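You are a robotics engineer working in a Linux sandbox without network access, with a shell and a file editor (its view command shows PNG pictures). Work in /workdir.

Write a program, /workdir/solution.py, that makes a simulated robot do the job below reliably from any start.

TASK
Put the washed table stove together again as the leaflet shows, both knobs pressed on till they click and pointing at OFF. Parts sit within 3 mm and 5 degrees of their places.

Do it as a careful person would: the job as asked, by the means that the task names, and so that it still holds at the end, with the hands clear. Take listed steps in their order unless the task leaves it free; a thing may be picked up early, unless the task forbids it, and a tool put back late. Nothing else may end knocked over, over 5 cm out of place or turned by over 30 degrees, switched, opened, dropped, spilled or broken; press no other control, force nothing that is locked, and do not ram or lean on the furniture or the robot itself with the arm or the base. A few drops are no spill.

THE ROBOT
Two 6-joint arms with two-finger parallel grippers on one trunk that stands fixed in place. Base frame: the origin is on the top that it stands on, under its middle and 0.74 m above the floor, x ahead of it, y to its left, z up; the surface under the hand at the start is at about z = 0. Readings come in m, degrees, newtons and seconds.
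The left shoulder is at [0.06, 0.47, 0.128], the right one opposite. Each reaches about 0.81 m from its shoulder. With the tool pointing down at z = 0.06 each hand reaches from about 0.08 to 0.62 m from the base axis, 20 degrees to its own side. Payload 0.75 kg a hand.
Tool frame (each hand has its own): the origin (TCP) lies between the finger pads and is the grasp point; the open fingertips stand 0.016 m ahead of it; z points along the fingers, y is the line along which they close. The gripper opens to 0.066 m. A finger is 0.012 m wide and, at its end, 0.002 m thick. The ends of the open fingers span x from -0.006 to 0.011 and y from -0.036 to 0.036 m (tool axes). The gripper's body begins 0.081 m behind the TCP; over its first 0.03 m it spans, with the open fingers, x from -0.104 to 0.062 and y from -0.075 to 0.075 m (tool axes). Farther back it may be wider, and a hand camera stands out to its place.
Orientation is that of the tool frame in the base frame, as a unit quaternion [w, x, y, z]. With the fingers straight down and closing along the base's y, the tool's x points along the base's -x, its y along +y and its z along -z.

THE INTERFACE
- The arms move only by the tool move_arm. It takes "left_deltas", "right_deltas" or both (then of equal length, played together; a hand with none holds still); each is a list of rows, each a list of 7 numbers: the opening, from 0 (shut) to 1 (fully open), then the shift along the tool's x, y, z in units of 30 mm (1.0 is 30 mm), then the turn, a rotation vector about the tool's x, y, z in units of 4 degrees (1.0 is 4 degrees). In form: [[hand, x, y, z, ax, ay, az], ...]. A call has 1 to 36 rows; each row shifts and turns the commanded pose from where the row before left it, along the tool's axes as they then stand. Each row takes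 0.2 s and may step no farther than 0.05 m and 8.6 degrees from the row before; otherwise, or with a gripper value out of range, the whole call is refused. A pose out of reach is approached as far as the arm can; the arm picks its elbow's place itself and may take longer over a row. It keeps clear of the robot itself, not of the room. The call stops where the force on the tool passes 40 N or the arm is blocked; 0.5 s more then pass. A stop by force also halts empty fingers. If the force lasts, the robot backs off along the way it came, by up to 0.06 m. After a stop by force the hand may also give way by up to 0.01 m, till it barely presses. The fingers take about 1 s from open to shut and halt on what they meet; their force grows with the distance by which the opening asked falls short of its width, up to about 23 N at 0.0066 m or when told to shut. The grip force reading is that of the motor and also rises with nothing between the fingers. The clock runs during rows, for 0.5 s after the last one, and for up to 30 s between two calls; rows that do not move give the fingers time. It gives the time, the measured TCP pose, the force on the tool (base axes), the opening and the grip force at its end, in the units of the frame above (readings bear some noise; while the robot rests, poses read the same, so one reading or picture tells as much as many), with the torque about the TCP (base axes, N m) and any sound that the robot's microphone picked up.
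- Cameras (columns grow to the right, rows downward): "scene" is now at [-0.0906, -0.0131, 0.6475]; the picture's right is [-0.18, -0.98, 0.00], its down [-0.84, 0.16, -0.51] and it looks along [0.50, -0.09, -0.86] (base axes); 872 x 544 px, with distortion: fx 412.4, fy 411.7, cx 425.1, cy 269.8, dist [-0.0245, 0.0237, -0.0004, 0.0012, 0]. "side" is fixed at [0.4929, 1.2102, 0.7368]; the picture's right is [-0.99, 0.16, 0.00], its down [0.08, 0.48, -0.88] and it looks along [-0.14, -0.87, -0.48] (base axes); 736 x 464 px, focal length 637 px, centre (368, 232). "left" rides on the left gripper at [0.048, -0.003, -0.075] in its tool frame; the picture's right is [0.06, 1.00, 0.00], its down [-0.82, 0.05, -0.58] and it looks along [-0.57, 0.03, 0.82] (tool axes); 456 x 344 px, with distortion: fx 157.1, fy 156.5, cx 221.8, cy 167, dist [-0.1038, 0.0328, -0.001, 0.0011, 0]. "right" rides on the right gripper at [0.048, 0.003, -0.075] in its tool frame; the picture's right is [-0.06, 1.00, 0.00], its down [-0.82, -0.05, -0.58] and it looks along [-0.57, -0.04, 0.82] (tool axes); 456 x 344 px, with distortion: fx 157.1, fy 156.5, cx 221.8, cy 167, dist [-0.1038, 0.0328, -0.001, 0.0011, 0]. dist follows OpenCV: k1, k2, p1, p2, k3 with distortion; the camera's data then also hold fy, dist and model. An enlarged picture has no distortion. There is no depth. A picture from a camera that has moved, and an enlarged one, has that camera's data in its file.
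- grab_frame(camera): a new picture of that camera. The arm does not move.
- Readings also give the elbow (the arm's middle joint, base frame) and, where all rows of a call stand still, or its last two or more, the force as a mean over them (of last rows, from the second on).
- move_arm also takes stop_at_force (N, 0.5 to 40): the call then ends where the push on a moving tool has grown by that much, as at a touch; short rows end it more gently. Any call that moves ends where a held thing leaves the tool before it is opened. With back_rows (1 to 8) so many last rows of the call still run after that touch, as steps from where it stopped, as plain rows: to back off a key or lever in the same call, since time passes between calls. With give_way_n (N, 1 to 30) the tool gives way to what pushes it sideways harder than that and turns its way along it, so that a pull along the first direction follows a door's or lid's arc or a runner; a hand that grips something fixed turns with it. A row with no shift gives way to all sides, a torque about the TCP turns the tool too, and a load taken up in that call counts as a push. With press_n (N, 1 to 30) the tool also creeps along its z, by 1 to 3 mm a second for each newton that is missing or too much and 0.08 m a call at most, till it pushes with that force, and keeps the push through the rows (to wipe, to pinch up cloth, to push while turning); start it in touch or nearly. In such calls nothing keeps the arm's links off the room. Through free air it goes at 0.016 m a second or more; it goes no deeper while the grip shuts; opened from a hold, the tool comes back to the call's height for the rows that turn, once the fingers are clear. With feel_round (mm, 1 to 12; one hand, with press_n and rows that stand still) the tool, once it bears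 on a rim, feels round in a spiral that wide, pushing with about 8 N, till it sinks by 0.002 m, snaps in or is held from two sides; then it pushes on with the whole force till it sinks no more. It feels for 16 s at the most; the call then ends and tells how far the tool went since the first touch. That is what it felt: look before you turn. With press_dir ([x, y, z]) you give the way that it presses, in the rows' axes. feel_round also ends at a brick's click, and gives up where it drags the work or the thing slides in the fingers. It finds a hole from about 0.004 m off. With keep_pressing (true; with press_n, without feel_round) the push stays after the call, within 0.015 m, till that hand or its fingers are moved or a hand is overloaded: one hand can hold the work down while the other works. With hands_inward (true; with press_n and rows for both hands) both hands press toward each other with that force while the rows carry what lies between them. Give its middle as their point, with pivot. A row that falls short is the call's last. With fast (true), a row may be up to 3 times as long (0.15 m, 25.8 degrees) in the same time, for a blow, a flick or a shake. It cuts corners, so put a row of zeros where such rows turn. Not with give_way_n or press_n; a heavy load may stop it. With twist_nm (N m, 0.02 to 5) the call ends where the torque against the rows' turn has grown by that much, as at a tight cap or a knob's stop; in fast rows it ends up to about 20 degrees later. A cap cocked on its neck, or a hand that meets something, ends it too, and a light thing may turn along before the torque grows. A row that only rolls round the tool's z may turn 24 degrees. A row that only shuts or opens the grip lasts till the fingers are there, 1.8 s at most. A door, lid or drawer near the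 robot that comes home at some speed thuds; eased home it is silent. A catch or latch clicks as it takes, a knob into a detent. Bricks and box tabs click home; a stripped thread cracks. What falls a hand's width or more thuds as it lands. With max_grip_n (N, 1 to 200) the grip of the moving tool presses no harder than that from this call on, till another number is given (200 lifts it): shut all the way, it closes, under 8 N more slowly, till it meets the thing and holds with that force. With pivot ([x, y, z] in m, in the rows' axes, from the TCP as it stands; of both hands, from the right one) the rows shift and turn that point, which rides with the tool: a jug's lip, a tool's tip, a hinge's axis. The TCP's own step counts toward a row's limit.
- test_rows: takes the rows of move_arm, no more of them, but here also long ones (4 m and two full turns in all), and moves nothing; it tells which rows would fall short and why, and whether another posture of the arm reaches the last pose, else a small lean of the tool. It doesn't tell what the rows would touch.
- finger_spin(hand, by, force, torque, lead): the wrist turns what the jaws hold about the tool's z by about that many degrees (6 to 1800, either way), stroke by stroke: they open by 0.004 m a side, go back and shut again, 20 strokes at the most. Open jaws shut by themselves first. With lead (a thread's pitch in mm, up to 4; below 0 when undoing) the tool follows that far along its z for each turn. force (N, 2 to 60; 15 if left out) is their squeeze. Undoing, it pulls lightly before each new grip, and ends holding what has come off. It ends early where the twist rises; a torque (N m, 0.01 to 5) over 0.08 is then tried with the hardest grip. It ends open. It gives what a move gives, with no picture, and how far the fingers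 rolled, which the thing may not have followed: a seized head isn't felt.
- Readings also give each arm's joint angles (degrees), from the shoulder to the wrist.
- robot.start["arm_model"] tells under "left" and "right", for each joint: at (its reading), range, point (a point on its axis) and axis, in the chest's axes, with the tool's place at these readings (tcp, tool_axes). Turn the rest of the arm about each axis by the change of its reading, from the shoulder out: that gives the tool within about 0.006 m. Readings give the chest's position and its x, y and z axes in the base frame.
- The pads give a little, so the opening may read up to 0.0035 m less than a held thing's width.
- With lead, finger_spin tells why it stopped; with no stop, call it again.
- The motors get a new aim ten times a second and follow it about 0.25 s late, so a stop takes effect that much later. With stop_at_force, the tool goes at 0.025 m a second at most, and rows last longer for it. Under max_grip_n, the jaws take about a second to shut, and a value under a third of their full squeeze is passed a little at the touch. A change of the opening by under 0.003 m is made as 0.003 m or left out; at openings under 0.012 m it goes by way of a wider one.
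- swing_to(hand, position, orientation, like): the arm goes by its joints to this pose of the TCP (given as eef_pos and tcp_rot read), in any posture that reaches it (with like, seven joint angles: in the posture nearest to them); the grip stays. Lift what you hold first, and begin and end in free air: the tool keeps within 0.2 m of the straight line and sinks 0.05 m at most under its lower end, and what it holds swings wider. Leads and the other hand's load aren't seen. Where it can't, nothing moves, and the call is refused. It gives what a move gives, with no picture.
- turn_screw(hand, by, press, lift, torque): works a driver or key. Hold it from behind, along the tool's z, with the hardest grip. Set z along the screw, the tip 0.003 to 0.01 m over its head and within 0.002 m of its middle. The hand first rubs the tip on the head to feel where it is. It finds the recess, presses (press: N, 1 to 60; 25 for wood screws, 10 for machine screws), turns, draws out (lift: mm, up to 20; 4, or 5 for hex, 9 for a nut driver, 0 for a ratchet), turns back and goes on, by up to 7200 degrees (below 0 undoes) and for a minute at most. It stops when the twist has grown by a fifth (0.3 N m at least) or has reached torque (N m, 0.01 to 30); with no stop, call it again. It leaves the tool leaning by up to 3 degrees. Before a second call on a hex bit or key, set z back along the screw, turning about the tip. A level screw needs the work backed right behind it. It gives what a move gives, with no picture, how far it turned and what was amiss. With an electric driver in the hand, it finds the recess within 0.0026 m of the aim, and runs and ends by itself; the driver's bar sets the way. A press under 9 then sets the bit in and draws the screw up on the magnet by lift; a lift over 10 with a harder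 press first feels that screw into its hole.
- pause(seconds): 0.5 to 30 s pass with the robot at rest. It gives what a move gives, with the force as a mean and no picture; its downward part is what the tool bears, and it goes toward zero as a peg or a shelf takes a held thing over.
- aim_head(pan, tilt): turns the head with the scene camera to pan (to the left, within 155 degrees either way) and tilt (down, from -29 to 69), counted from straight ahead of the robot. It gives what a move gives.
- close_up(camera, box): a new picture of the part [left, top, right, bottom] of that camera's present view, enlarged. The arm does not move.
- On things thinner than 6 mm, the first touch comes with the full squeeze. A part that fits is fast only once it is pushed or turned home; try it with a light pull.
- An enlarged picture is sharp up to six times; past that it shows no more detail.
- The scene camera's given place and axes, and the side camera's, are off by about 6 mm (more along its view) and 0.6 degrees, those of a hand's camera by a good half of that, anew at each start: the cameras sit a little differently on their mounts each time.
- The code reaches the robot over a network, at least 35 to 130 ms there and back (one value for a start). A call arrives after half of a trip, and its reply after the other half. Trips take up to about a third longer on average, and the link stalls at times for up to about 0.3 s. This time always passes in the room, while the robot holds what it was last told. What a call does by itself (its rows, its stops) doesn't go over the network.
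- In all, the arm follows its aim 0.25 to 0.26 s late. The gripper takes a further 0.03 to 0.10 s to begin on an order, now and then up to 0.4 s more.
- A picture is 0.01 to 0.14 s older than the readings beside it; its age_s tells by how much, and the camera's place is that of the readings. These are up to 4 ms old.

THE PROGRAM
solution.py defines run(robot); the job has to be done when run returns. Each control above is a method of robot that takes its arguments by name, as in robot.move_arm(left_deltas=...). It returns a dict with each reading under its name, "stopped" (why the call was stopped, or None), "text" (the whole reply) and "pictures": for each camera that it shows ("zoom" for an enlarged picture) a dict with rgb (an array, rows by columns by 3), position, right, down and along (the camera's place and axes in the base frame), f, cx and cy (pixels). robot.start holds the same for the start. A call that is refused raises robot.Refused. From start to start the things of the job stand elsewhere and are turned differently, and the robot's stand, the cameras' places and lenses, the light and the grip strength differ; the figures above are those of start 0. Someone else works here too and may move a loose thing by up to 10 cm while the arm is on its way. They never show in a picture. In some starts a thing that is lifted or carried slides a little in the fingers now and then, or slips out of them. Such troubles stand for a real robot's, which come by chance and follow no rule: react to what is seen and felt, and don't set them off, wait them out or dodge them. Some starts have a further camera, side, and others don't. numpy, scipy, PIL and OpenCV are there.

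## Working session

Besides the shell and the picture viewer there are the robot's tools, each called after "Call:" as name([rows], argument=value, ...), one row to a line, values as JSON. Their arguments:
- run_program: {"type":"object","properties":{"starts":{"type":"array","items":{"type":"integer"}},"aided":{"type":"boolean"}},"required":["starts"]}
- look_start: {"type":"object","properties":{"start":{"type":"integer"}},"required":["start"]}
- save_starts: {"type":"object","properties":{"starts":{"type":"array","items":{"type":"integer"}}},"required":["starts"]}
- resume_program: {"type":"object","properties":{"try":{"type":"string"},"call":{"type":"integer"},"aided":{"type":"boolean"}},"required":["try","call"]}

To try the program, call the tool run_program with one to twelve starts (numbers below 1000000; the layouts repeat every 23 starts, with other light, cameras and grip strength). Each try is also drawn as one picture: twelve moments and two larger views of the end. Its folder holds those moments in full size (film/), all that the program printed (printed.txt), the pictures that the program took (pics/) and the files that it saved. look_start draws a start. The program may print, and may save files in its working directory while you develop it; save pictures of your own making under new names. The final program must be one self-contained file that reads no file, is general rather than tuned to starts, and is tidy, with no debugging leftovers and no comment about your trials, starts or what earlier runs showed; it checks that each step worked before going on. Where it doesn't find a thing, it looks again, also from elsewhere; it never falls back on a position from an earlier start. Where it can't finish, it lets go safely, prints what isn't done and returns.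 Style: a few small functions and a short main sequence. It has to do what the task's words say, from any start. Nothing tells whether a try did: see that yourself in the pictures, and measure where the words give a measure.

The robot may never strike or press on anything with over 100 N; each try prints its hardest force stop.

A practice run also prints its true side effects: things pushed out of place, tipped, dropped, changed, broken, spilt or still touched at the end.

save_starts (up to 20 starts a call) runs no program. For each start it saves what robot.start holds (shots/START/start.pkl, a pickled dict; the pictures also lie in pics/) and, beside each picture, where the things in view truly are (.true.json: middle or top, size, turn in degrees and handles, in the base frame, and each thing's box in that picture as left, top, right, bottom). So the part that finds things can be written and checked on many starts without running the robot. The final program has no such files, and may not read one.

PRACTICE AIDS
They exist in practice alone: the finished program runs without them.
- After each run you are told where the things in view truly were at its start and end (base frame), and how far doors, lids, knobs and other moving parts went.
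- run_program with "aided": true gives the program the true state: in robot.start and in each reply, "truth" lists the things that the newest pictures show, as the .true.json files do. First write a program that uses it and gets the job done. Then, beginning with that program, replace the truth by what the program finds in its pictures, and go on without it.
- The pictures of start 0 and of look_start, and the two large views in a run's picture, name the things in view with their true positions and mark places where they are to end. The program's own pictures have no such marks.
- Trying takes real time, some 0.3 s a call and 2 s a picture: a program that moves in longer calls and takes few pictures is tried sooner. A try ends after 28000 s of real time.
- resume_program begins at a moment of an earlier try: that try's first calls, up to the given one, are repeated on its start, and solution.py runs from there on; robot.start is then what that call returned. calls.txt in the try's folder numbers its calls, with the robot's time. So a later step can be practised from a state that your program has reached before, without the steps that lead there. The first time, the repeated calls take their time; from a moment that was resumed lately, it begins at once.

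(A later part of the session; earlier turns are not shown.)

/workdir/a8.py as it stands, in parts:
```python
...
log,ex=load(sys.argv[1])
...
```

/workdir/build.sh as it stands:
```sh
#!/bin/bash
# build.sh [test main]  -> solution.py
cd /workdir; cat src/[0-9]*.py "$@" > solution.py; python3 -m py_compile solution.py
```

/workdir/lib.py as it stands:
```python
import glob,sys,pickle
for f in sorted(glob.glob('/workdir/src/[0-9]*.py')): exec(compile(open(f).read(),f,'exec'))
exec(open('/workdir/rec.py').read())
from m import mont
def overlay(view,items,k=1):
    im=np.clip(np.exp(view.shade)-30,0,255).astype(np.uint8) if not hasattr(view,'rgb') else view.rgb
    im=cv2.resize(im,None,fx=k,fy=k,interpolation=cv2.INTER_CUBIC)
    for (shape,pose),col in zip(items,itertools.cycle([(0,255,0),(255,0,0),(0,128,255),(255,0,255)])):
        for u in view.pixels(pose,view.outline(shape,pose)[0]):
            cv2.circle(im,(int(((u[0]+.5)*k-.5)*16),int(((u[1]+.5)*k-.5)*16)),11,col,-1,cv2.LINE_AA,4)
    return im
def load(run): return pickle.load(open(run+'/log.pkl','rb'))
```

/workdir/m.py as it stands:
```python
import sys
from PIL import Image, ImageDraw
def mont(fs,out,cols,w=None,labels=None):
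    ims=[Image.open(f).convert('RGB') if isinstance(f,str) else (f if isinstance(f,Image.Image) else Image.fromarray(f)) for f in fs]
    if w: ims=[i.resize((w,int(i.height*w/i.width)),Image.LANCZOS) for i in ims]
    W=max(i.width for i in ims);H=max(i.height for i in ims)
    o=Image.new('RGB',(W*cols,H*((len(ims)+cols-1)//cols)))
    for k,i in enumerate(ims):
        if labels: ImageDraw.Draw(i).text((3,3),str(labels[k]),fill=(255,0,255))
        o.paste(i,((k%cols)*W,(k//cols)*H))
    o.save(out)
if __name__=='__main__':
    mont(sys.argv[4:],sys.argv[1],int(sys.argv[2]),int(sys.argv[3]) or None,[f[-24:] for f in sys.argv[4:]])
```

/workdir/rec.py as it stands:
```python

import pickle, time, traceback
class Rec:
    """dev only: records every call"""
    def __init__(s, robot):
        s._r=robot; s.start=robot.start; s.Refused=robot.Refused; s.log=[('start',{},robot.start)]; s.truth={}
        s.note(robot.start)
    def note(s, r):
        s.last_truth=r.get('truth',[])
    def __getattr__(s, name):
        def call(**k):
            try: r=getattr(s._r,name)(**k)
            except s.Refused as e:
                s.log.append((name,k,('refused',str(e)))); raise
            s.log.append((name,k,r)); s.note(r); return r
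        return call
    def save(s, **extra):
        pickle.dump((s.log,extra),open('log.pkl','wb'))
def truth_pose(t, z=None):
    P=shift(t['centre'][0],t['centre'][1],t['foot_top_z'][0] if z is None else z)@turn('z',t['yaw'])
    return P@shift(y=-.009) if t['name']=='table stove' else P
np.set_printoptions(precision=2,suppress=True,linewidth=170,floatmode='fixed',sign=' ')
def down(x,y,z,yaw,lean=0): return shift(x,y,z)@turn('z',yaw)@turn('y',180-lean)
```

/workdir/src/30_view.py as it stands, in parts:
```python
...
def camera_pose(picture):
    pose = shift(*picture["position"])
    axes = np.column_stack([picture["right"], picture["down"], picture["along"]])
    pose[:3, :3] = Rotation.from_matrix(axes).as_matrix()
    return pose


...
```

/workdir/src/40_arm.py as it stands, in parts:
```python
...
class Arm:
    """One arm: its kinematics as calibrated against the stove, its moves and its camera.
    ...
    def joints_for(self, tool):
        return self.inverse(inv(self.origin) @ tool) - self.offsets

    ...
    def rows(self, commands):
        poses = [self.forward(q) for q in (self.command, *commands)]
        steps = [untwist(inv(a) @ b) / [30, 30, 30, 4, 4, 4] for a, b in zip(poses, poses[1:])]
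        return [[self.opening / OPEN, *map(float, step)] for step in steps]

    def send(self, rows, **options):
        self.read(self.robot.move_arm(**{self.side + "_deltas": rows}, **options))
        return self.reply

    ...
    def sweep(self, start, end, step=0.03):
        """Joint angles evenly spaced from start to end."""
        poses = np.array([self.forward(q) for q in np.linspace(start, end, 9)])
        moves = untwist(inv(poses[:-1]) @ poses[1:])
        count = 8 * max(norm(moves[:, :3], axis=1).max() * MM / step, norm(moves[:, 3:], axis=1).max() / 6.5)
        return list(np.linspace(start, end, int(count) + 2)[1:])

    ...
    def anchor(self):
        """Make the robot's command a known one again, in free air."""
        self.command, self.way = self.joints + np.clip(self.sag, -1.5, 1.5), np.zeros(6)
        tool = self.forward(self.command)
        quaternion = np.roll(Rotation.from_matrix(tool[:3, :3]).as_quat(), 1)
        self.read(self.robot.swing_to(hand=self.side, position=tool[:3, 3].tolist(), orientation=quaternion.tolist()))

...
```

View /workdir/v/a.png

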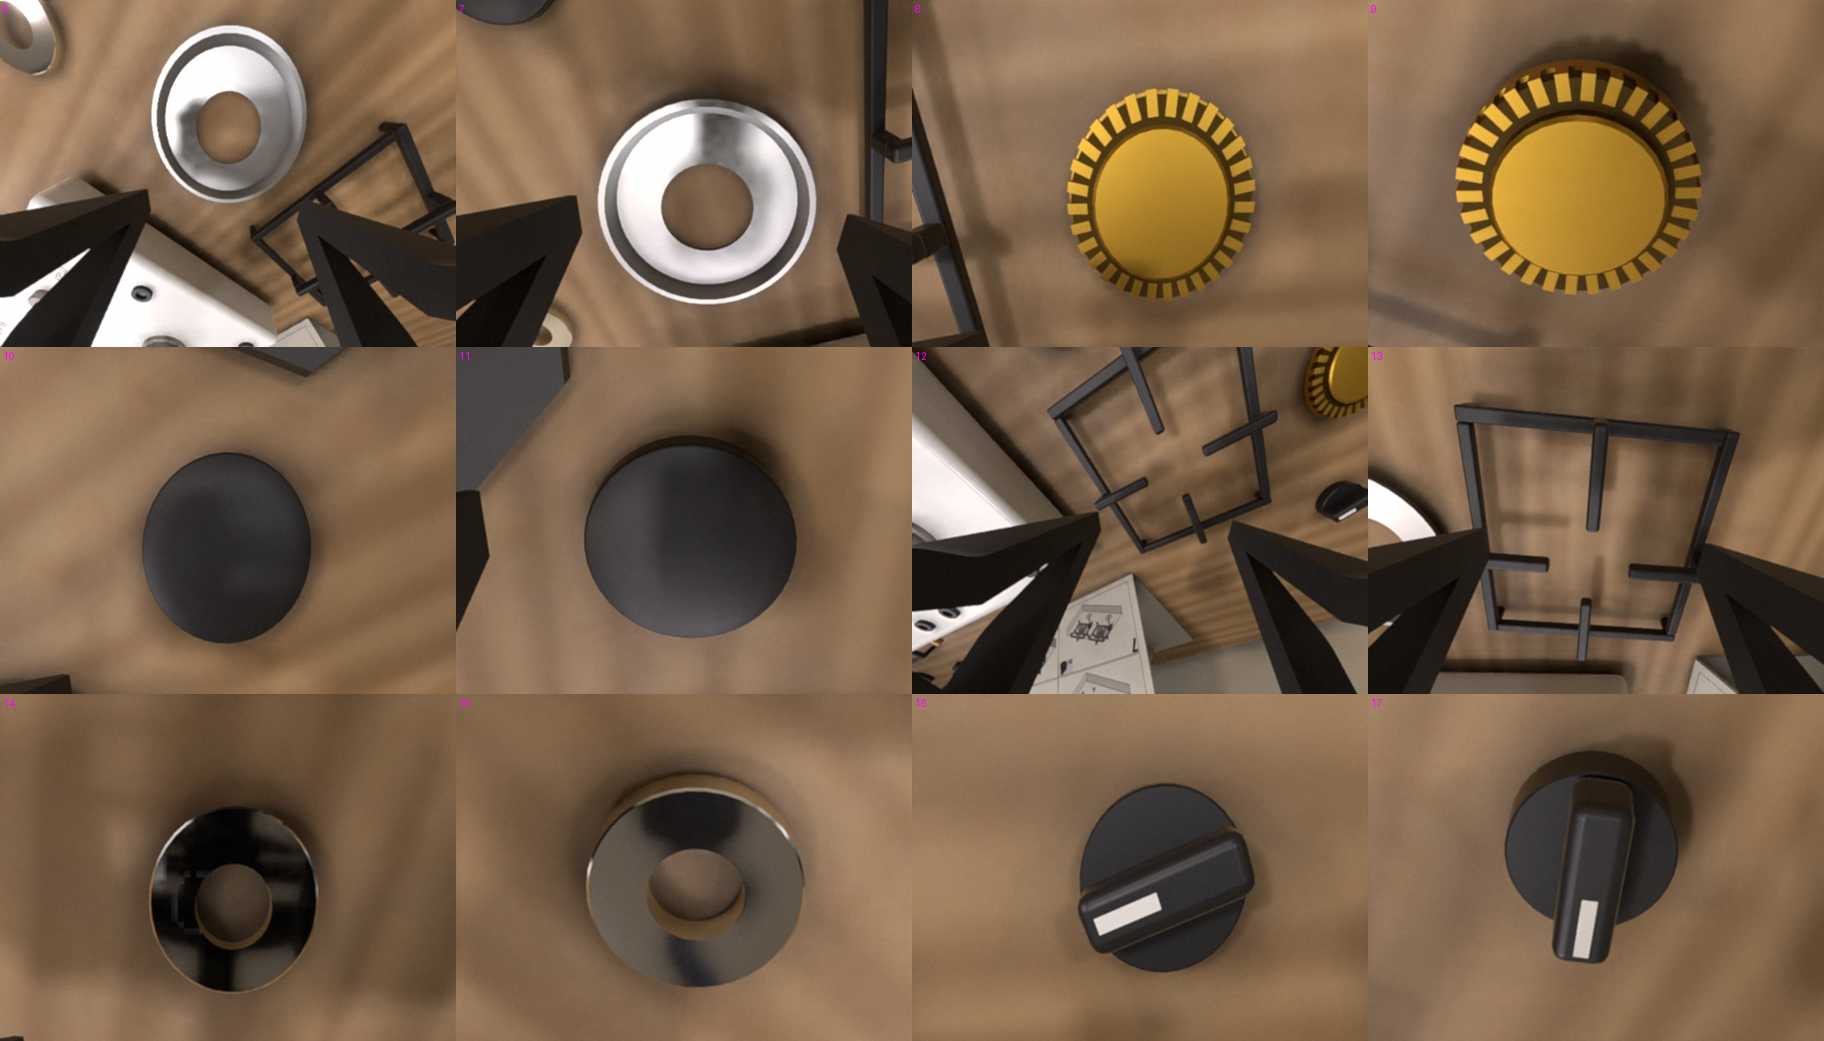

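View /workdir/v/b.png

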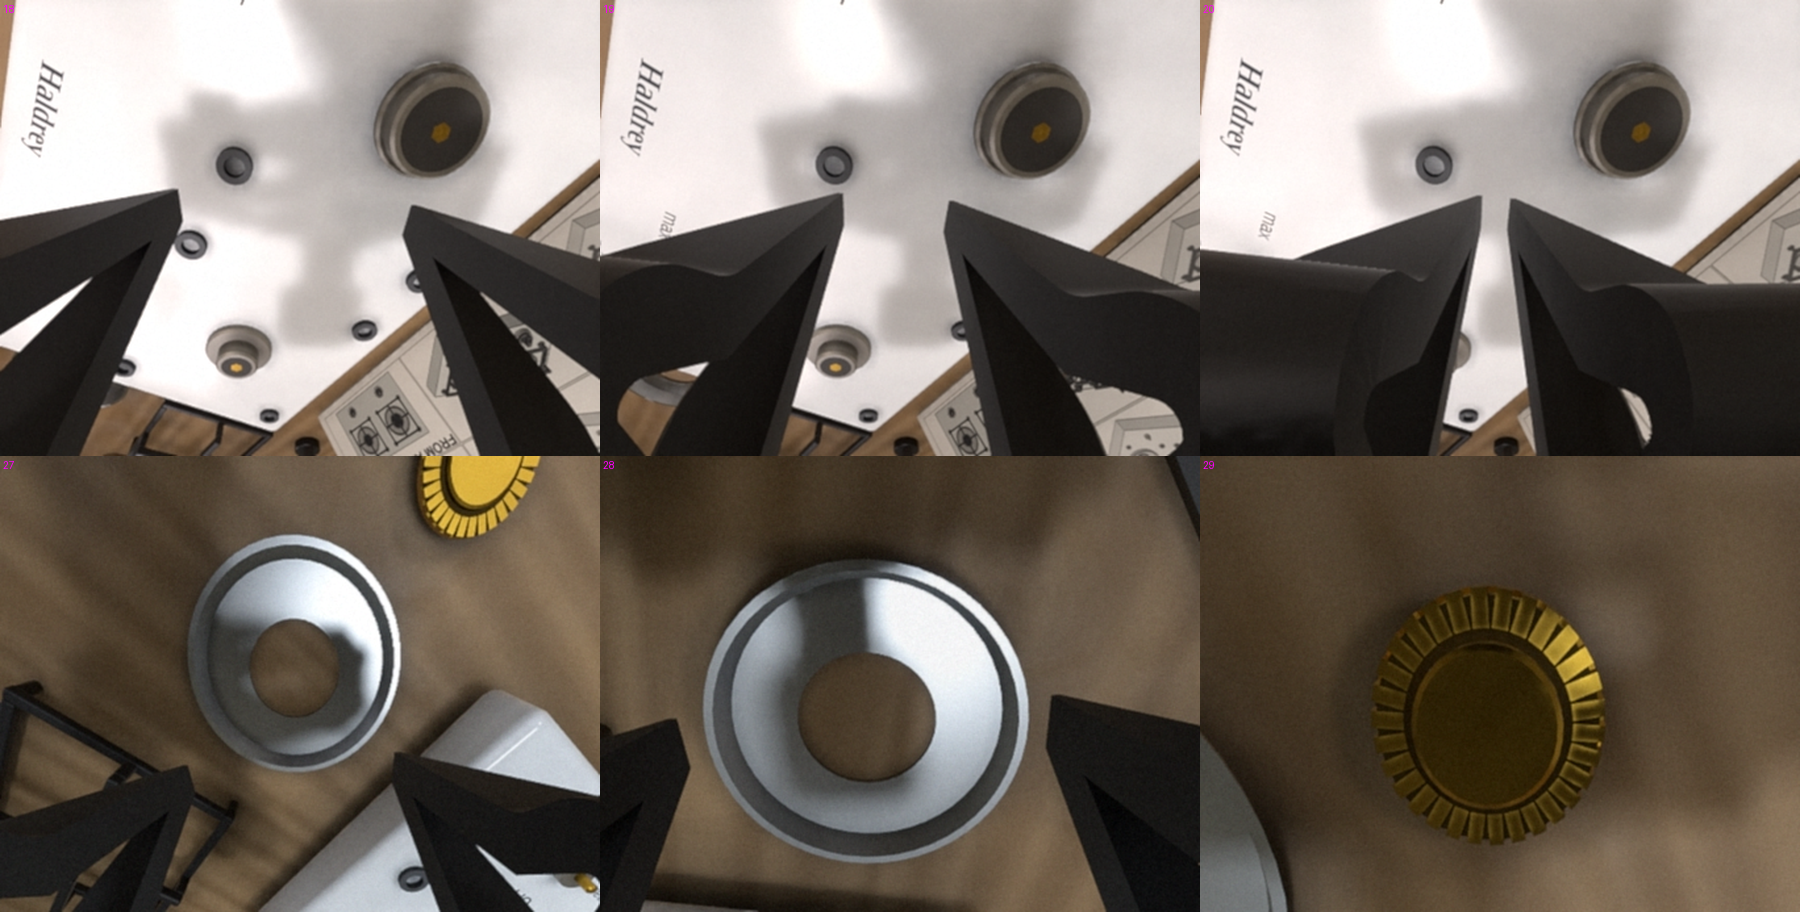

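View /workdir/runs/006_start17/film.png

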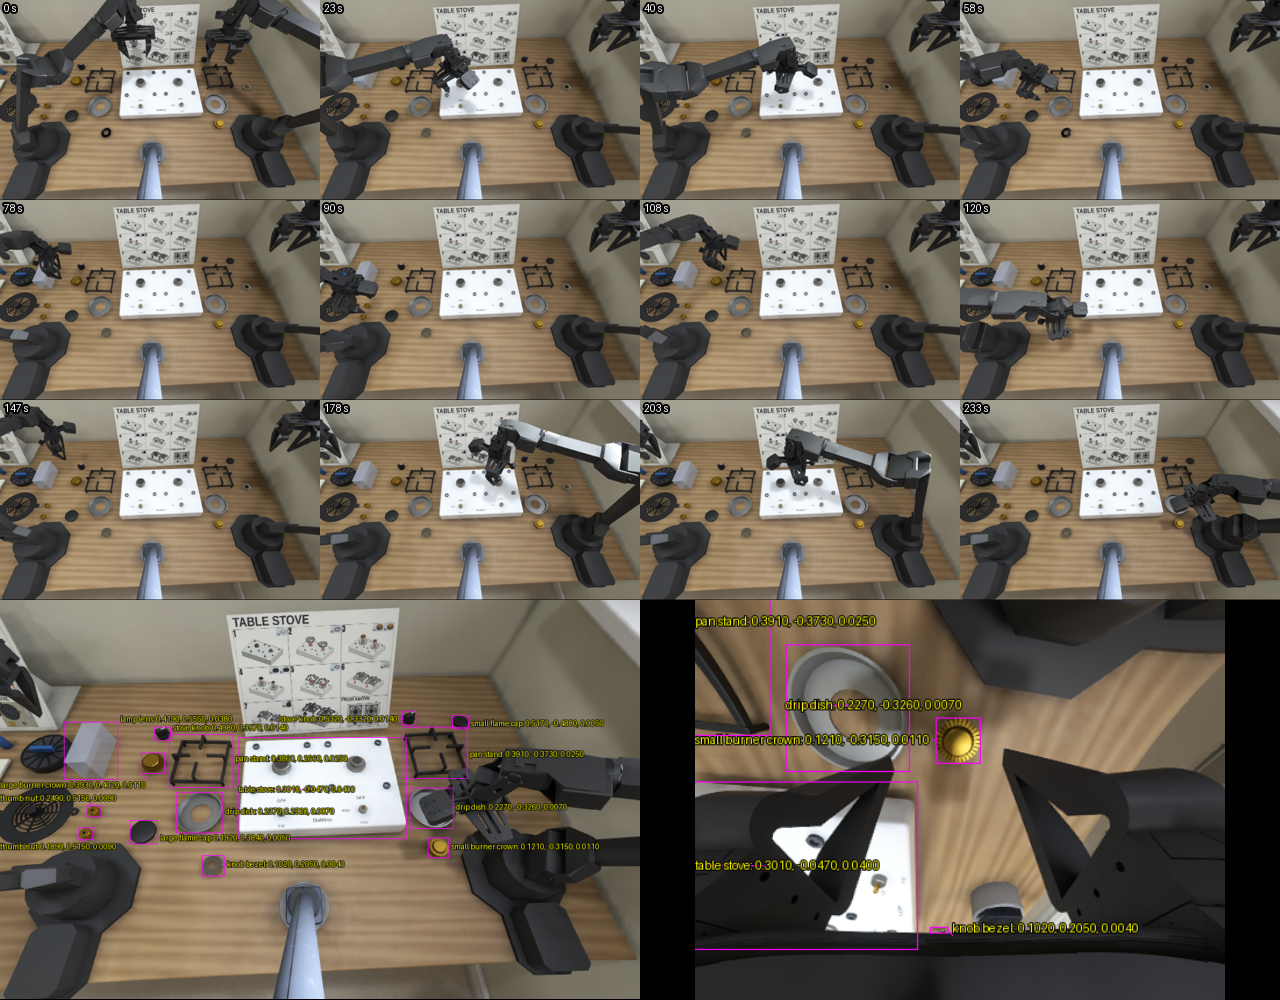

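```bash
cd /workdir; ls runs/006_start17/film shots/17 shots/17/pics; python3 - <<'E'
from lib import *
fs=[f'shots/{i}/pics/000_side.png' for i in range(20)]
import os
fs=[f for f in fs if os.path.exists(f)]
print(fs)
mont(fs[:6],'v/a.png',3,w=640,labels=fs[:6])
E
```

```text
runs/006_start17/film:
00_0s.png
01_23s.png
02_40s.png
03_58s.png
04_78s.png
05_90s.png
06_108s.png
07_120s.png
08_147s.png
09_178s.png
10_203s.png
11_233s.png

shots/17:
pics
start.pkl

shots/17/pics:
000_left.json
000_left.png
000_left.true.json
000_right.json
000_right.png
000_right.true.json
000_scene.json
000_scene.png
000_scene.true.json
000_side.json
000_side.png
000_side.true.json
['shots/0/pics/000_side.png', 'shots/1/pics/000_side.png', 'shots/2/pics/000_side.png', 'shots/3/pics/000_side.png', 'shots/4/pics/000_side.png', 'shots/5/pics/000_side.png', 'shots/6/pics/000_side.png', 'shots/7/pics/000_side.png', 'shots/8/pics/000_side.png', 'shots/9/pics/000_side.png', 'shots/10/pics/000_side.png', 'shots/11/pics/000_side.png', 'shots/12/pics/000_side.png', 'shots/13/pics/000_side.png', 'shots/14/pics/000_side.png', 'shots/15/pics/000_side.png', 'shots/16/pics/000_side.png', 'shots/17/pics/000_side.png', 'shots/18/pics/000_side.png', 'shots/19/pics/000_side.png']
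```

View /workdir/v/a.png

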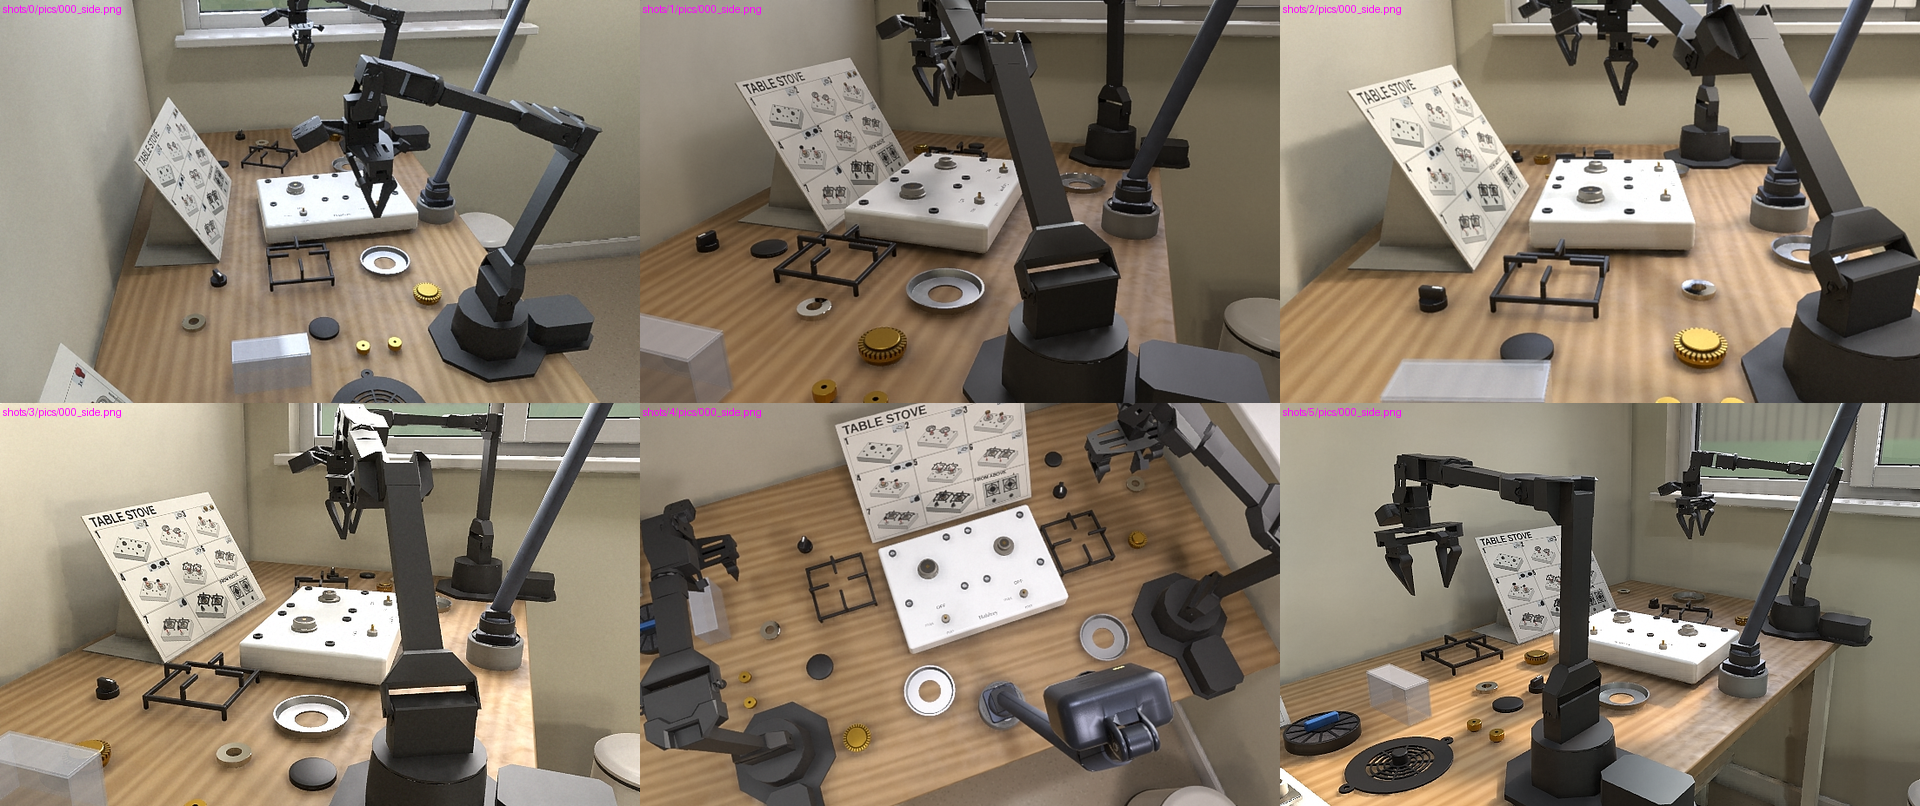

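```bash
cd /workdir; python3 - <<'E'
from lib import *
mont([f'shots/{i}/pics/000_{c}.png' for i in (17,0) for c in('scene','side')],'v/a.png',2)
for i in range(20):
    s=pickle.load(open(f'shots/{i}/start.pkl','rb'))
    import json
    T={}
    for c in('scene','side','left','right'):
        try:
            j=json.load(open(f'shots/{i}/pics/000_{c}.true.json'))
        except Exception as e: continue
        for t in (j if isinstance(j,list) else j.get('things',j)):
            T[(t['name'],tuple(np.round(t['centre'],2)))]=t
    print(i,[(k[0][:7],[float(round(x,3)) for x in t['centre'][:2]],t['yaw']) for k,t in T.items() if k[0] in('leaflet','lamp lens','table stove')], 'min y',min((t['centre'][1],t['centre'][0]) for t in T.values()))
E
```

```text
0 [('table s', [0.265, -0.057], -178.0), ('lamp le', [0.469, 0.505], -90.0)] min y (-0.623, 0.493)
1 [('table s', [0.358, 0.01], -90.0), ('leaflet', [0.621, -0.02], -89.0)] min y (-0.465, 0.427)
2 [('table s', [0.308, -0.048], -91.0), ('leaflet', [0.59, -0.003], -93.0)] min y (-0.527, 0.329)
3 [('table s', [0.315, 0.011], -87.0), ('leaflet', [0.657, 0.006], -92.0)] min y (-0.515, 0.37)
4 [('table s', [0.313, -0.04], -90.0), ('lamp le', [0.419, 0.555], -90.0)] min y (-0.534, 0.422)
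5 [('table s', [0.277, -0.058], -175.0), ('lamp le', [0.469, 0.505], -90.0)] min y (-0.569, 0.452)
6 [('table s', [0.217, -0.207], -179.0), ('lamp le', [0.469, 0.405], -90.0)] min y (-0.706, 0.438)
7 [('table s', [0.308, -0.09], -90.0), ('lamp le', [0.419, 0.505], -90.0)] min y (-0.604, 0.55)
8 [('table s', [0.314, -0.03], 94.0), ('lamp le', [0.419, 0.555], -90.0)] min y (-0.552, 0.431)
9 [('table s', [0.308, -0.04], -90.0), ('lamp le', [0.419, 0.555], -90.0)] min y (-0.573, 0.35)
10 [('table s', [0.37, -0.094], -86.0), ('lamp le', [0.469, 0.505], -90.0)] min y (-0.603, 0.421)
11 [('table s', [0.297, -0.117], 175.0), ('lamp le', [0.469, 0.505], -90.0)] min y (-0.577, 0.352)
12 [('table s', [0.297, -0.045], 175.0), ('leaflet', [0.651, -0.027], -90.0)] min y (-0.501, 0.419)
13 [('table s', [0.34, -0.045], -88.0), ('leaflet', [0.61, 0.007], -91.0)] min y (-0.593, 0.424)
14 [('table s', [0.286, -0.171], 171.0), ('lamp le', [0.469, 0.405], -90.0)] min y (-0.71, 0.5)
15 [('table s', [0.302, -0.054], -90.0), ('leaflet', [0.607, -0.037], -91.0)] min y (-0.557, 0.379)
16 [('table s', [0.362, -0.1], -90.0), ('lamp le', [0.469, 0.505], -90.0)] min y (-0.592, 0.18)
17 [('table s', [0.301, -0.047], -90.0), ('leaflet', [0.587, -0.049], -88.0)] min y (-0.52, 0.323)
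18 [('table s', [0.384, -0.091], -88.0), ('lamp le', [0.469, 0.505], -90.0)] min y (-0.55, 0.633)
19 [('table s', [0.28, 0.047], 7.0), ('leaflet', [0.645, 0.082], -94.0)] min y (-0.449, 0.537)
```

View /workdir/v/a.png

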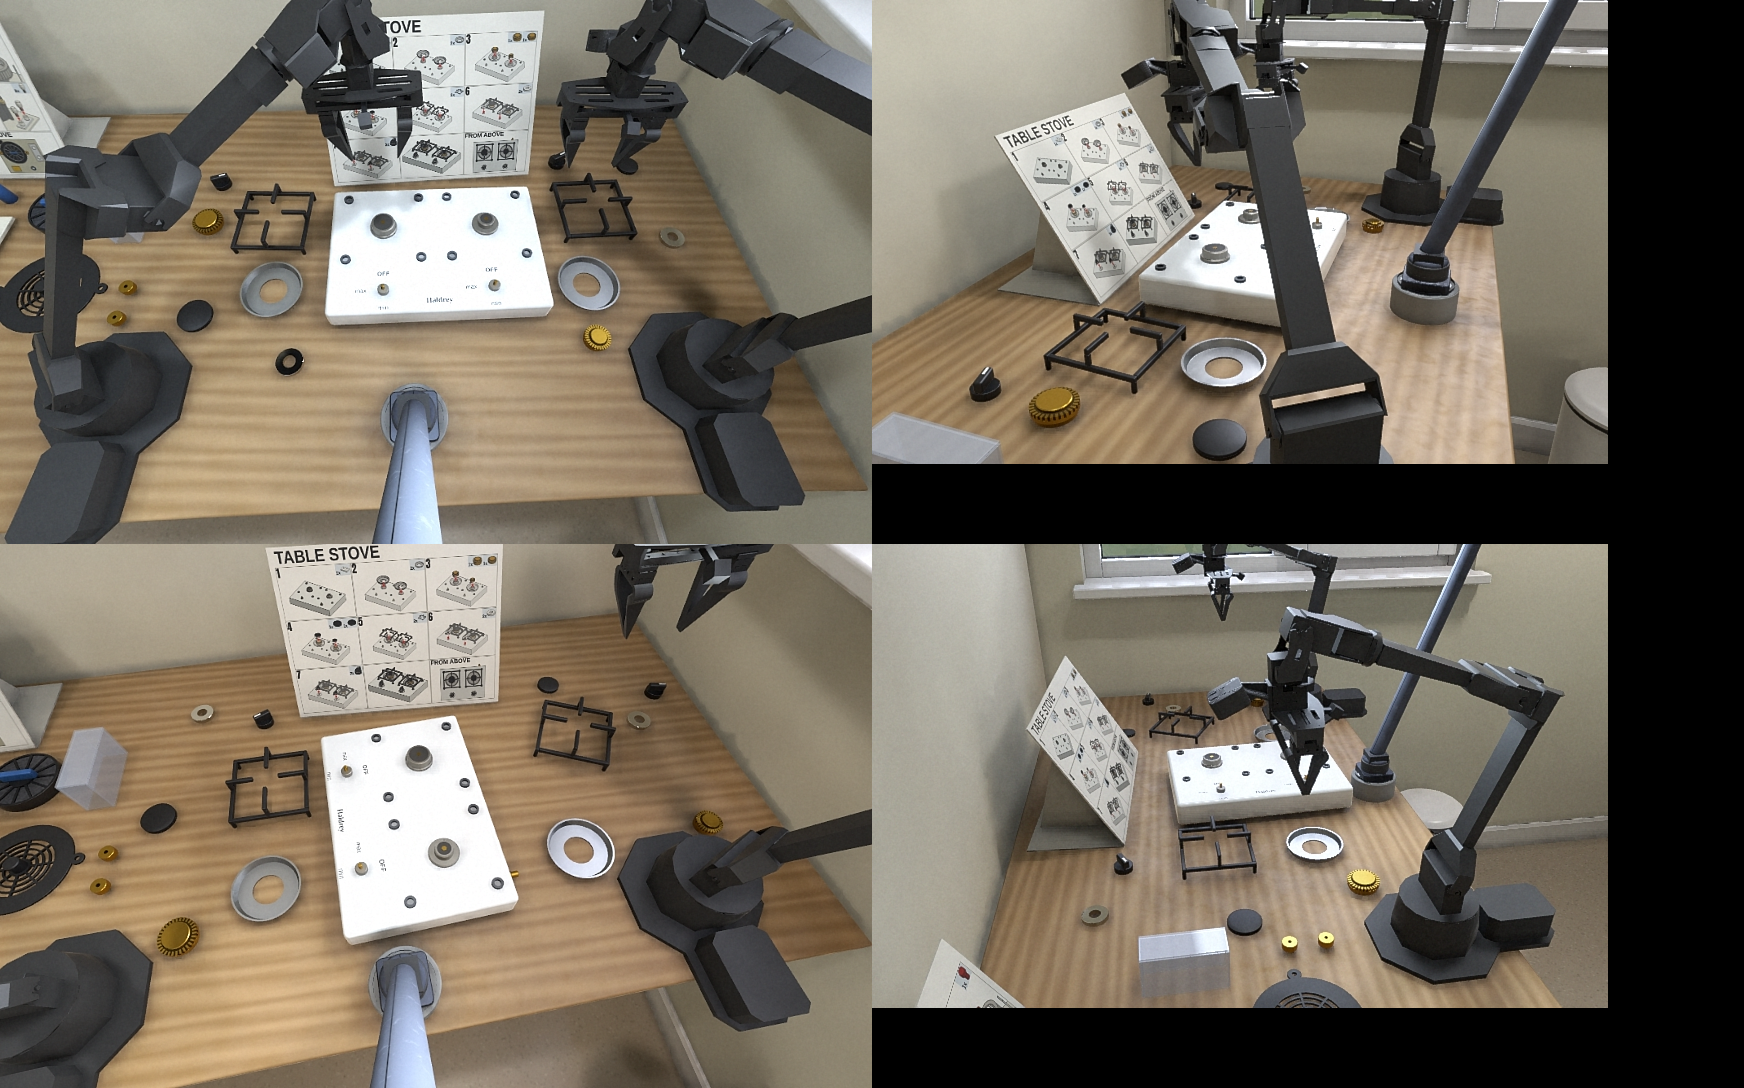

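```bash
cd /workdir; python3 - <<'E'
from lib import *
def ray(p,u):
    K=np.array([[p['f'],0,p['cx']],[0,p.get('fy',p['f']),p['cy']],[0,0,1.]])
    n=cv2.undistortPoints(np.array([[u]],float),K,np.array(p.get('dist',[0,0,0,0,0]),float))[0,0]
    C=camera_pose(p); return C[:3,3],C[:3,:3]@np.r_[n,1]
def onz(p,u,z=0):
    o,d=ray(p,u); return o+d*(z-o[2])/d[2]
s=pickle.load(open('shots/17/start.pkl','rb'))['pictures']
np.set_printoptions(precision=3)
print('17 table corner',onz(s['scene'],(672,110)),'right edge',onz(s['scene'],(745,255)),onz(s['scene'],(866,488)),'far',onz(s['scene'],(200,113)))
# sill: line along x.  solve y,z from rays
def yz(rays):
    A=[];b=[]
    for o,d in rays: A.append([d[2],-d[1]]);b.append(o[1]*d[2]-o[2]*d[1])
    return np.linalg.lstsq(np.array(A),np.array(b),rcond=None)[0]
print('17 sill top',yz([ray(s['scene'],(815,2)),ray(s['scene'],(870,40)),ray(s['side'],(450,48)),ray(s['side'],(700,58))]))
s=pickle.load(open('shots/0/start.pkl','rb'))['pictures']
print('0 table corner',onz(s['scene'],(625,70)),'right edge',onz(s['scene'],(745,255)),onz(s['scene'],(870,400)))
print('0 sill top',yz([ray(s['scene'],(790,10)),ray(s['scene'],(870,55)),ray(s['side'],(210,45)),ray(s['side'],(610,31))]))
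print('0 sill bottom',yz([ray(s['scene'],(790,20)),ray(s['scene'],(870,68)),ray(s['side'],(210,54)),ray(s['side'],(610,39))]))
for u in((203,45),(619,31)):
    o,d=ray(s['side'],u);print(o+d*(-.66-o[1])/d[1])
E
```

```text
17 table corner [ 0.673 -0.642  0.000] right edge [ 0.263 -0.635  0.000] [-0.121 -0.623  0.000] far [ 0.726  0.497  0.000]
17 sill top [-0.598  0.331]
0 table corner [ 0.788 -0.704  0.000] right edge [ 0.211 -0.680 -0.000] [-0.064 -0.708  0.000]
0 sill top [-0.622  0.345]
0 sill bottom [-0.677  0.308]
[ 0.665 -0.660  0.337]
[-0.586 -0.660  0.336]
```

```bash
cd /workdir; cat a8.py; head -c 2500 a7.py; python3 - <<'E'
from lib import *
for r in ('004_start1','004_start24'):
    L=pickle.load(open(f'runs/{r}/log.pkl','rb'))
    print(type(L),len(L))
    for e in L[:3]: print(type(e), [type(x) for x in e] if not isinstance(e,dict) else list(e))
E
head -c 3000 runs/004_start1/solution.py
```

```text
from lib import *
log,ex=load(sys.argv[1])
class R: start=log[0][2]
arms={s:Arm(R,s) for s in('left','right')};cmd={}
for i,(n,k,r) in enumerate(log):
    if n=='swing_to':
        h=k['hand'];c=shift(*k['position']);c[:3,:3]=Rotation.from_quat(np.roll(k['orientation'],-1)).as_matrix();cmd[h]=c;arms[h].read(r)
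    if n=='move_arm':
        h='left' if 'left_deltas' in k else 'right';a=arms[h];q0=a.joints;c0=a.inverse(cmd[h])
        for row in k[h+'_deltas']: cmd[h]=cmd[h]@twist(np.array(row[1:])*[30,30,30,4,4,4])
        a.read(r);extra=[x for x in r if x not in log[0][2] and 'allow' not in x]
        if int(sys.argv[2])<=i<int(sys.argv[3]) or extra or r['stopped']: print(i,h[0],len(k[h+'_deltas']),'%.1f'%r['time'],'dq',np.clip(a.joints-q0,-9.99,9.99),'lead',a.inverse(cmd[h])-a.joints,a.joints.round(0).astype(int),[(x,r[x]) for x in extra],r[h+'_ft_force'])
from lib import *
log,ex=load('runs/006_start17')
V=ex['views'];print([v['name'] for v in V])
ims=[]
for v in V:
    if v['name']=='table stove':
        w=View(v['pic'],v['pose'],[(fingers(v['width']),v['tool'])]);w.rgb=v['pic']['rgb'];ims.append(overlay(w,[(STOVE,v['obj'])]))
mont(ims,'v/a.png',4)
mont([v['pic']['rgb'] for v in V if v['name']!='table stove'],'v/b.png',4)
<class 'list'> 193
<class 'dict'> ['h', 'tag', 'cmd', 'r']
<class 'dict'> ['h', 'tag', 'cmd', 'r']
<class 'dict'> ['h', 'tag', 'cmd', 'r']
<class 'list'> 193
<class 'dict'> ['h', 'tag', 'cmd', 'r']
<class 'dict'> ['h', 'tag', 'cmd', 'r']
<class 'dict'> ['h', 'tag', 'cmd', 'r']
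import numpy as np, pickle, time
from scipy.spatial.transform import Rotation as Rot
def quat(q): return Rot.from_quat([q[1],q[2],q[3],q[0]]).as_matrix()
def toq(R):
    q=Rot.from_matrix(R).as_quat(); return [float(q[3]),*map(float,q[:3])]
def rz(a): return Rot.from_euler('z',a,degrees=True).as_matrix()
def ry(a): return Rot.from_euler('y',a,degrees=True).as_matrix()
def rx(a): return Rot.from_euler('x',a,degrees=True).as_matrix()
def down(yaw,lean=0): return rz(yaw)@ry(180-lean)
SH={'left':np.array([.06,.47,.128]),'right':np.array([.06,-.47,.128])}
SG={'left':np.array([-1,1,1,-1,1,-1.]),'right':np.ones(6)}
L3=.1997
def fk(h,q):
    q=np.array(q)*SG[h]
    A=rz(q[0])@ry(q[1]);B=A@ry(q[2]);R=B@rz(q[3])@ry(q[4])@rz(q[5])
    return SH[h]+A@[.06,0,.3]+B@[0,0,.3]+R@[0,0,L3],R
def ik(h,p,R):
    w=p-R[:,2]*L3-SH[h]
    q1=np.degrees(np.arctan2(w[1],w[0]));r=np.hypot(w[0],w[1]);d=np.hypot(r,w[2]);a=np.hypot(.06,.3)
    if d>a+.3: return None
    e=np.degrees(np.arccos((d*d-a*a-.09)/(2*a*.3)));off=np.degrees(np.arctan2(.06,.3))
    q2=np.degrees(np.arctan2(r,w[2])-np.arccos((d*d+a*a-.09)/(2*a*d)))-off;q3=e+off
    M=(rz(q1)@ry(q2+q3)).T@R
    q4,q5,q6=Rot.from_matrix(M).as_euler('ZYZ',degrees=True)
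    return np.array([q1,q2,q3,q4,q5,q6])*SG[h]
def joints(r,h): return np.array(r[h+'_joint angles'])[[0,1,3,4,5,6]]
def pose(r,h): return np.array(r[h+'_eef_pos']),quat(r[h+'_tcp_rot'])
def rows(p0,R0,p1,R1,g,step=0.03):
    rv=Rot.from_matrix(R0.T@R1).as_rotvec()
    n=int(max(1,np.ceil(np.linalg.norm(p1-p0)/step),np.ceil(np.degrees(np.linalg.norm(rv))/8)))
    out=[];R=R0
    for i in range(n):
        out.append([g,*(R.T@(p1-p0)/n/0.03),*(np.degrees(rv)/n/4)])
        R=R@Rot.from_rotvec(rv/n).as_matrix()
    return [[float(v) for v in r] for r in out]
def proj(c,P):
    d=np.array(P)-c['position']
    return np.stack([d@c['right']/(d@c['along'])*c['f']+c['cx'],d@c['down']/(d@c['along'])*c['f']+c['cy']],-1)
def run(robot):
    r=robot.start;log=[];cmd={};rng=np.random.default_rng(1)
    def rec(h,r,tag):
        log.append(dict(h=h,tag=tag,cmd=cmd[h],r={k:v for k,v in r.items() if k not in('text',)}))
        if r['stopped']: print(tag,r['stopped'])
    def swing(h,p,R):
        r=robot.swing_to(hand=h,position=list(map(float,p)),orientation=toq(R));cmd[h]=(np.array(p),R);rec(h,r,'swing');return r
    def go(h,p,R,g=1,tag='go',**k):
        p=np.array(p,float)
        r=robot.move_arm(**{h+'_deltas':rows(*cmd[h],p,R,g)},**k)
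        cmd[h]=(p,R);rec(h,r,tag);return r
    swing('left',[.3,.45,.3],down(0));swing('right',[.3,-.45,.3],down(0))
    for b in([330,150,570,330],[330,170,450,250],[450,170,570,250],[330,240,450,320],[450,240,570,320]):
        rec('left',robot.close_up(camera='scene',box=b),'scene')
    for h,s in(('left',1),('right',-1)):
        for i in range(22):
            for k in range(100):
                p=np.array([rng.uniform(.2,.4),s*rng.uniform(-.02,.18),rng.uniform(.12,.22)])
                rad=np.degrees(np.arctan2(p[1]-s*.47,p[0
```

```bash
cd /workdir; cat > t2.py <<'E'
def run(robot):
    D=[]
    for side,sg in(('left',-1),('right',1)):
        a=Arm(robot,side); a.anchor()
        def cmd(path,tag):
            q0=a.joints
            for i in range(0,len(path),36):
                r=a.send(a.rows(path[i:i+36])); a.command=path[i:i+36][-1]
                if r['stopped']: print(tag,r['stopped'])
            D.append(dict(side=side,tag=tag,cmd=a.command,q=a.joints,q0=q0,t=r['time'],F=r[side+'_ft_force']))
        for rad,z,yaw,lean in([(.2,.13,0,0),(.3,.13,40,0),(.4,.13,-50,0),(.48,.13,0,0),(.56,.13,80,0),(.62,.14,0,25)] if side=='left' else [(.33,.13,0,0),(.45,.13,-80,0),(.56,.13,0,0)]):
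            az=sg*55;p=a.shoulder[:2]+rad*np.array([np.cos(np.radians(az)),np.sin(np.radians(az))])
            q=a.joints_for(down(*p,z,az+yaw,lean))
            cmd(a.sweep(a.command,q)+[q],'go')
            for s in(1,-1):
                cmd([q+s*np.array([1,2.2,1.5,1,1,1]),q+s*np.array([1,2.2,1.5,1,1,1]),q+s*.5,q+s*.2,q],'from%+d'%s)
                cmd([q]*5,'wait')
                A=np.array([.4,1.5,1.0,.4,.6,.5])
                cmd([q+A*(-1)**k*(1-k/14) for k in range(15)],'dither1')
            cmd([q+np.array([1,2.2,1.5,1,1,1]),q+np.array([1,2.2,1.5,1,1,1]),q+.5,q+.2,q],'from+1')
            cmd([q+A*(-1)**(k//2)*(1-(k//2)/9) for k in range(19)],'dither2')
            for k in range(1,9):
                cmd([q+k*np.array([.05,.15,.12,.05,.07,.06])],'step')
        cmd(a.sweep(a.command,a.joints_for(down(.3,a.shoulder[1],.3,0))),'home')
    pickle.dump(D,open('fr.pkl','wb'))
E
./build.sh rec.py t2.py
```

```text
(no output)
```

Call:
run_program(starts=[1,17], aided=true)

```text
start 1: the program ran to its end; ended at 273 s after 157 calls; force stops 0; side effects: none; picture: runs/007_start1/film.png
truly, at the start (base frame, m): table stove middle [0.358, 0.01, 0.04], turned -90.0 degrees; drip dish middle [0.247, 0.325, 0.007], turned -2.0 degrees; large burner crown middle [0.275, 0.473, 0.011], turned -52.0 degrees; large flame cap middle [0.579, 0.278, 0.005], turned 117.0 degrees; pan stand middle [0.434, 0.3, 0.025], turned -90.0 degrees; knob bezel middle [0.403, 0.419, 0.004], turned 49.0 degrees; drip dish middle [0.111, -0.214, 0.007], turned -21.0 degrees; small burner crown middle [0.558, -0.368, 0.011], turned 11.0 degrees; small flame cap middle [0.427, -0.465, 0.005], turned 18.0 degrees; pan stand middle [0.427, -0.272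, 0.025], turned -87.0 degrees; knob bezel middle [0.279, -0.355, 0.004], turned 93.0 degrees; stove knob middle [0.685, 0.302, 0.014], turned -6.0 degrees; stove knob middle [0.624, -0.336, 0.014], turned 147.0 degrees; leaflet middle [0.621, -0.02, 0.133], turned -89.0 degrees
truly, at the end (base frame, m): table stove middle [0.358, 0.01, 0.04], turned -90.0 degrees; drip dish middle [0.247, 0.325, 0.007], turned -2.0 degrees; large burner crown middle [0.275, 0.473, 0.011], turned -52.0 degrees; large flame cap middle [0.579, 0.278, 0.005], turned 117.0 degrees; pan stand middle [0.434, 0.3, 0.025], turned -90.0 degrees; knob bezel middle [0.403, 0.419, 0.004], turned 49.0 degrees; drip dish middle [0.111, -0.214, 0.007], turned -21.0 degrees; small burner crown middle [0.558, -0.368, 0.011], turned 11.0 degrees; small flame cap middle [0.427, -0.465, 0.005], turned 18.0 degrees; pan stand middle [0.427, -0.272, 0.025], turned -87.0 degrees; knob bezel middle [0.279, -0.355, 0.004], turned 93.0 degrees; stove knob middle [0.685, 0.302, 0.014], turned -6.0 degrees; stove knob middle [0.624, -0.336, 0.014], turned 147.0 degrees; thumb nut middle [0.299, 0.565, 0.009], turned -90.0 degrees; thumb nut middle [0.239, 0.565, 0.009], turned -90.0 degrees; lamp lens middle [0.469, 0.605, 0.038], turned -90.0 degrees

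start 17: the program ran to its end; ended at 269 s after 157 calls; force stops 0; side effects: none; picture: runs/007_start17/film.png
truly, at the start (base frame, m): table stove middle [0.301, -0.047, 0.04], turned -90.0 degrees; drip dish middle [0.237, 0.252, 0.007], turned -89.0 degrees; large burner crown middle [0.393, 0.402, 0.011], turned 11.0 degrees; large flame cap middle [0.192, 0.384, 0.005], turned 117.0 degrees; pan stand middle [0.386, 0.266, 0.025], turned -93.0 degrees; knob bezel middle [0.102, 0.205, 0.004], turned 153.0 degrees; drip dish middle [0.227, -0.326, 0.007], turned -92.0 degrees; small burner crown middle [0.121, -0.315, 0.011], turned -76.0 degrees; small flame cap middle [0.517, -0.488, 0.005], turned -171.0 degrees; pan stand middle [0.391, -0.373, 0.025], turned -89.0 degrees; knob bezel middle [0.323, -0.52, 0.004], turned 151.0 degrees; stove knob middle [0.498, 0.397, 0.014], turned -164.0 degrees; stove knob middle [0.532, -0.332, 0.014], turned -152.0 degrees; leaflet middle [0.587, -0.049, 0.133], turned -88.0 degrees
truly, at the end (base frame, m): table stove middle [0.301, -0.047, 0.04], turned -90.0 degrees; drip dish middle [0.237, 0.252, 0.007], turned -89.0 degrees; large burner crown middle [0.393, 0.402, 0.011], turned 11.0 degrees; large flame cap middle [0.192, 0.384, 0.005], turned 117.0 degrees; pan stand middle [0.386, 0.266, 0.025], turned -93.0 degrees; knob bezel middle [0.102, 0.205, 0.004], turned 153.0 degrees; drip dish middle [0.227, -0.326, 0.007], turned -92.0 degrees; small burner crown middle [0.121, -0.315, 0.011], turned -76.0 degrees; small flame cap middle [0.517, -0.488, 0.005], turned -171.0 degrees; pan stand middle [0.391, -0.373, 0.025], turned -89.0 degrees; knob bezel middle [0.323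, -0.52, 0.004], turned 151.0 degrees; stove knob middle [0.498, 0.397, 0.014], turned -164.0 degrees; stove knob middle [0.532, -0.332, 0.014], turned -152.0 degrees; lamp lens middle [0.419, 0.555, 0.038], turned -90.0 degrees; thumb nut middle [0.249, 0.515, 0.009], turned -90.0 degrees; thumb nut middle [0.189, 0.515, 0.009], turned -90.0 degrees
```

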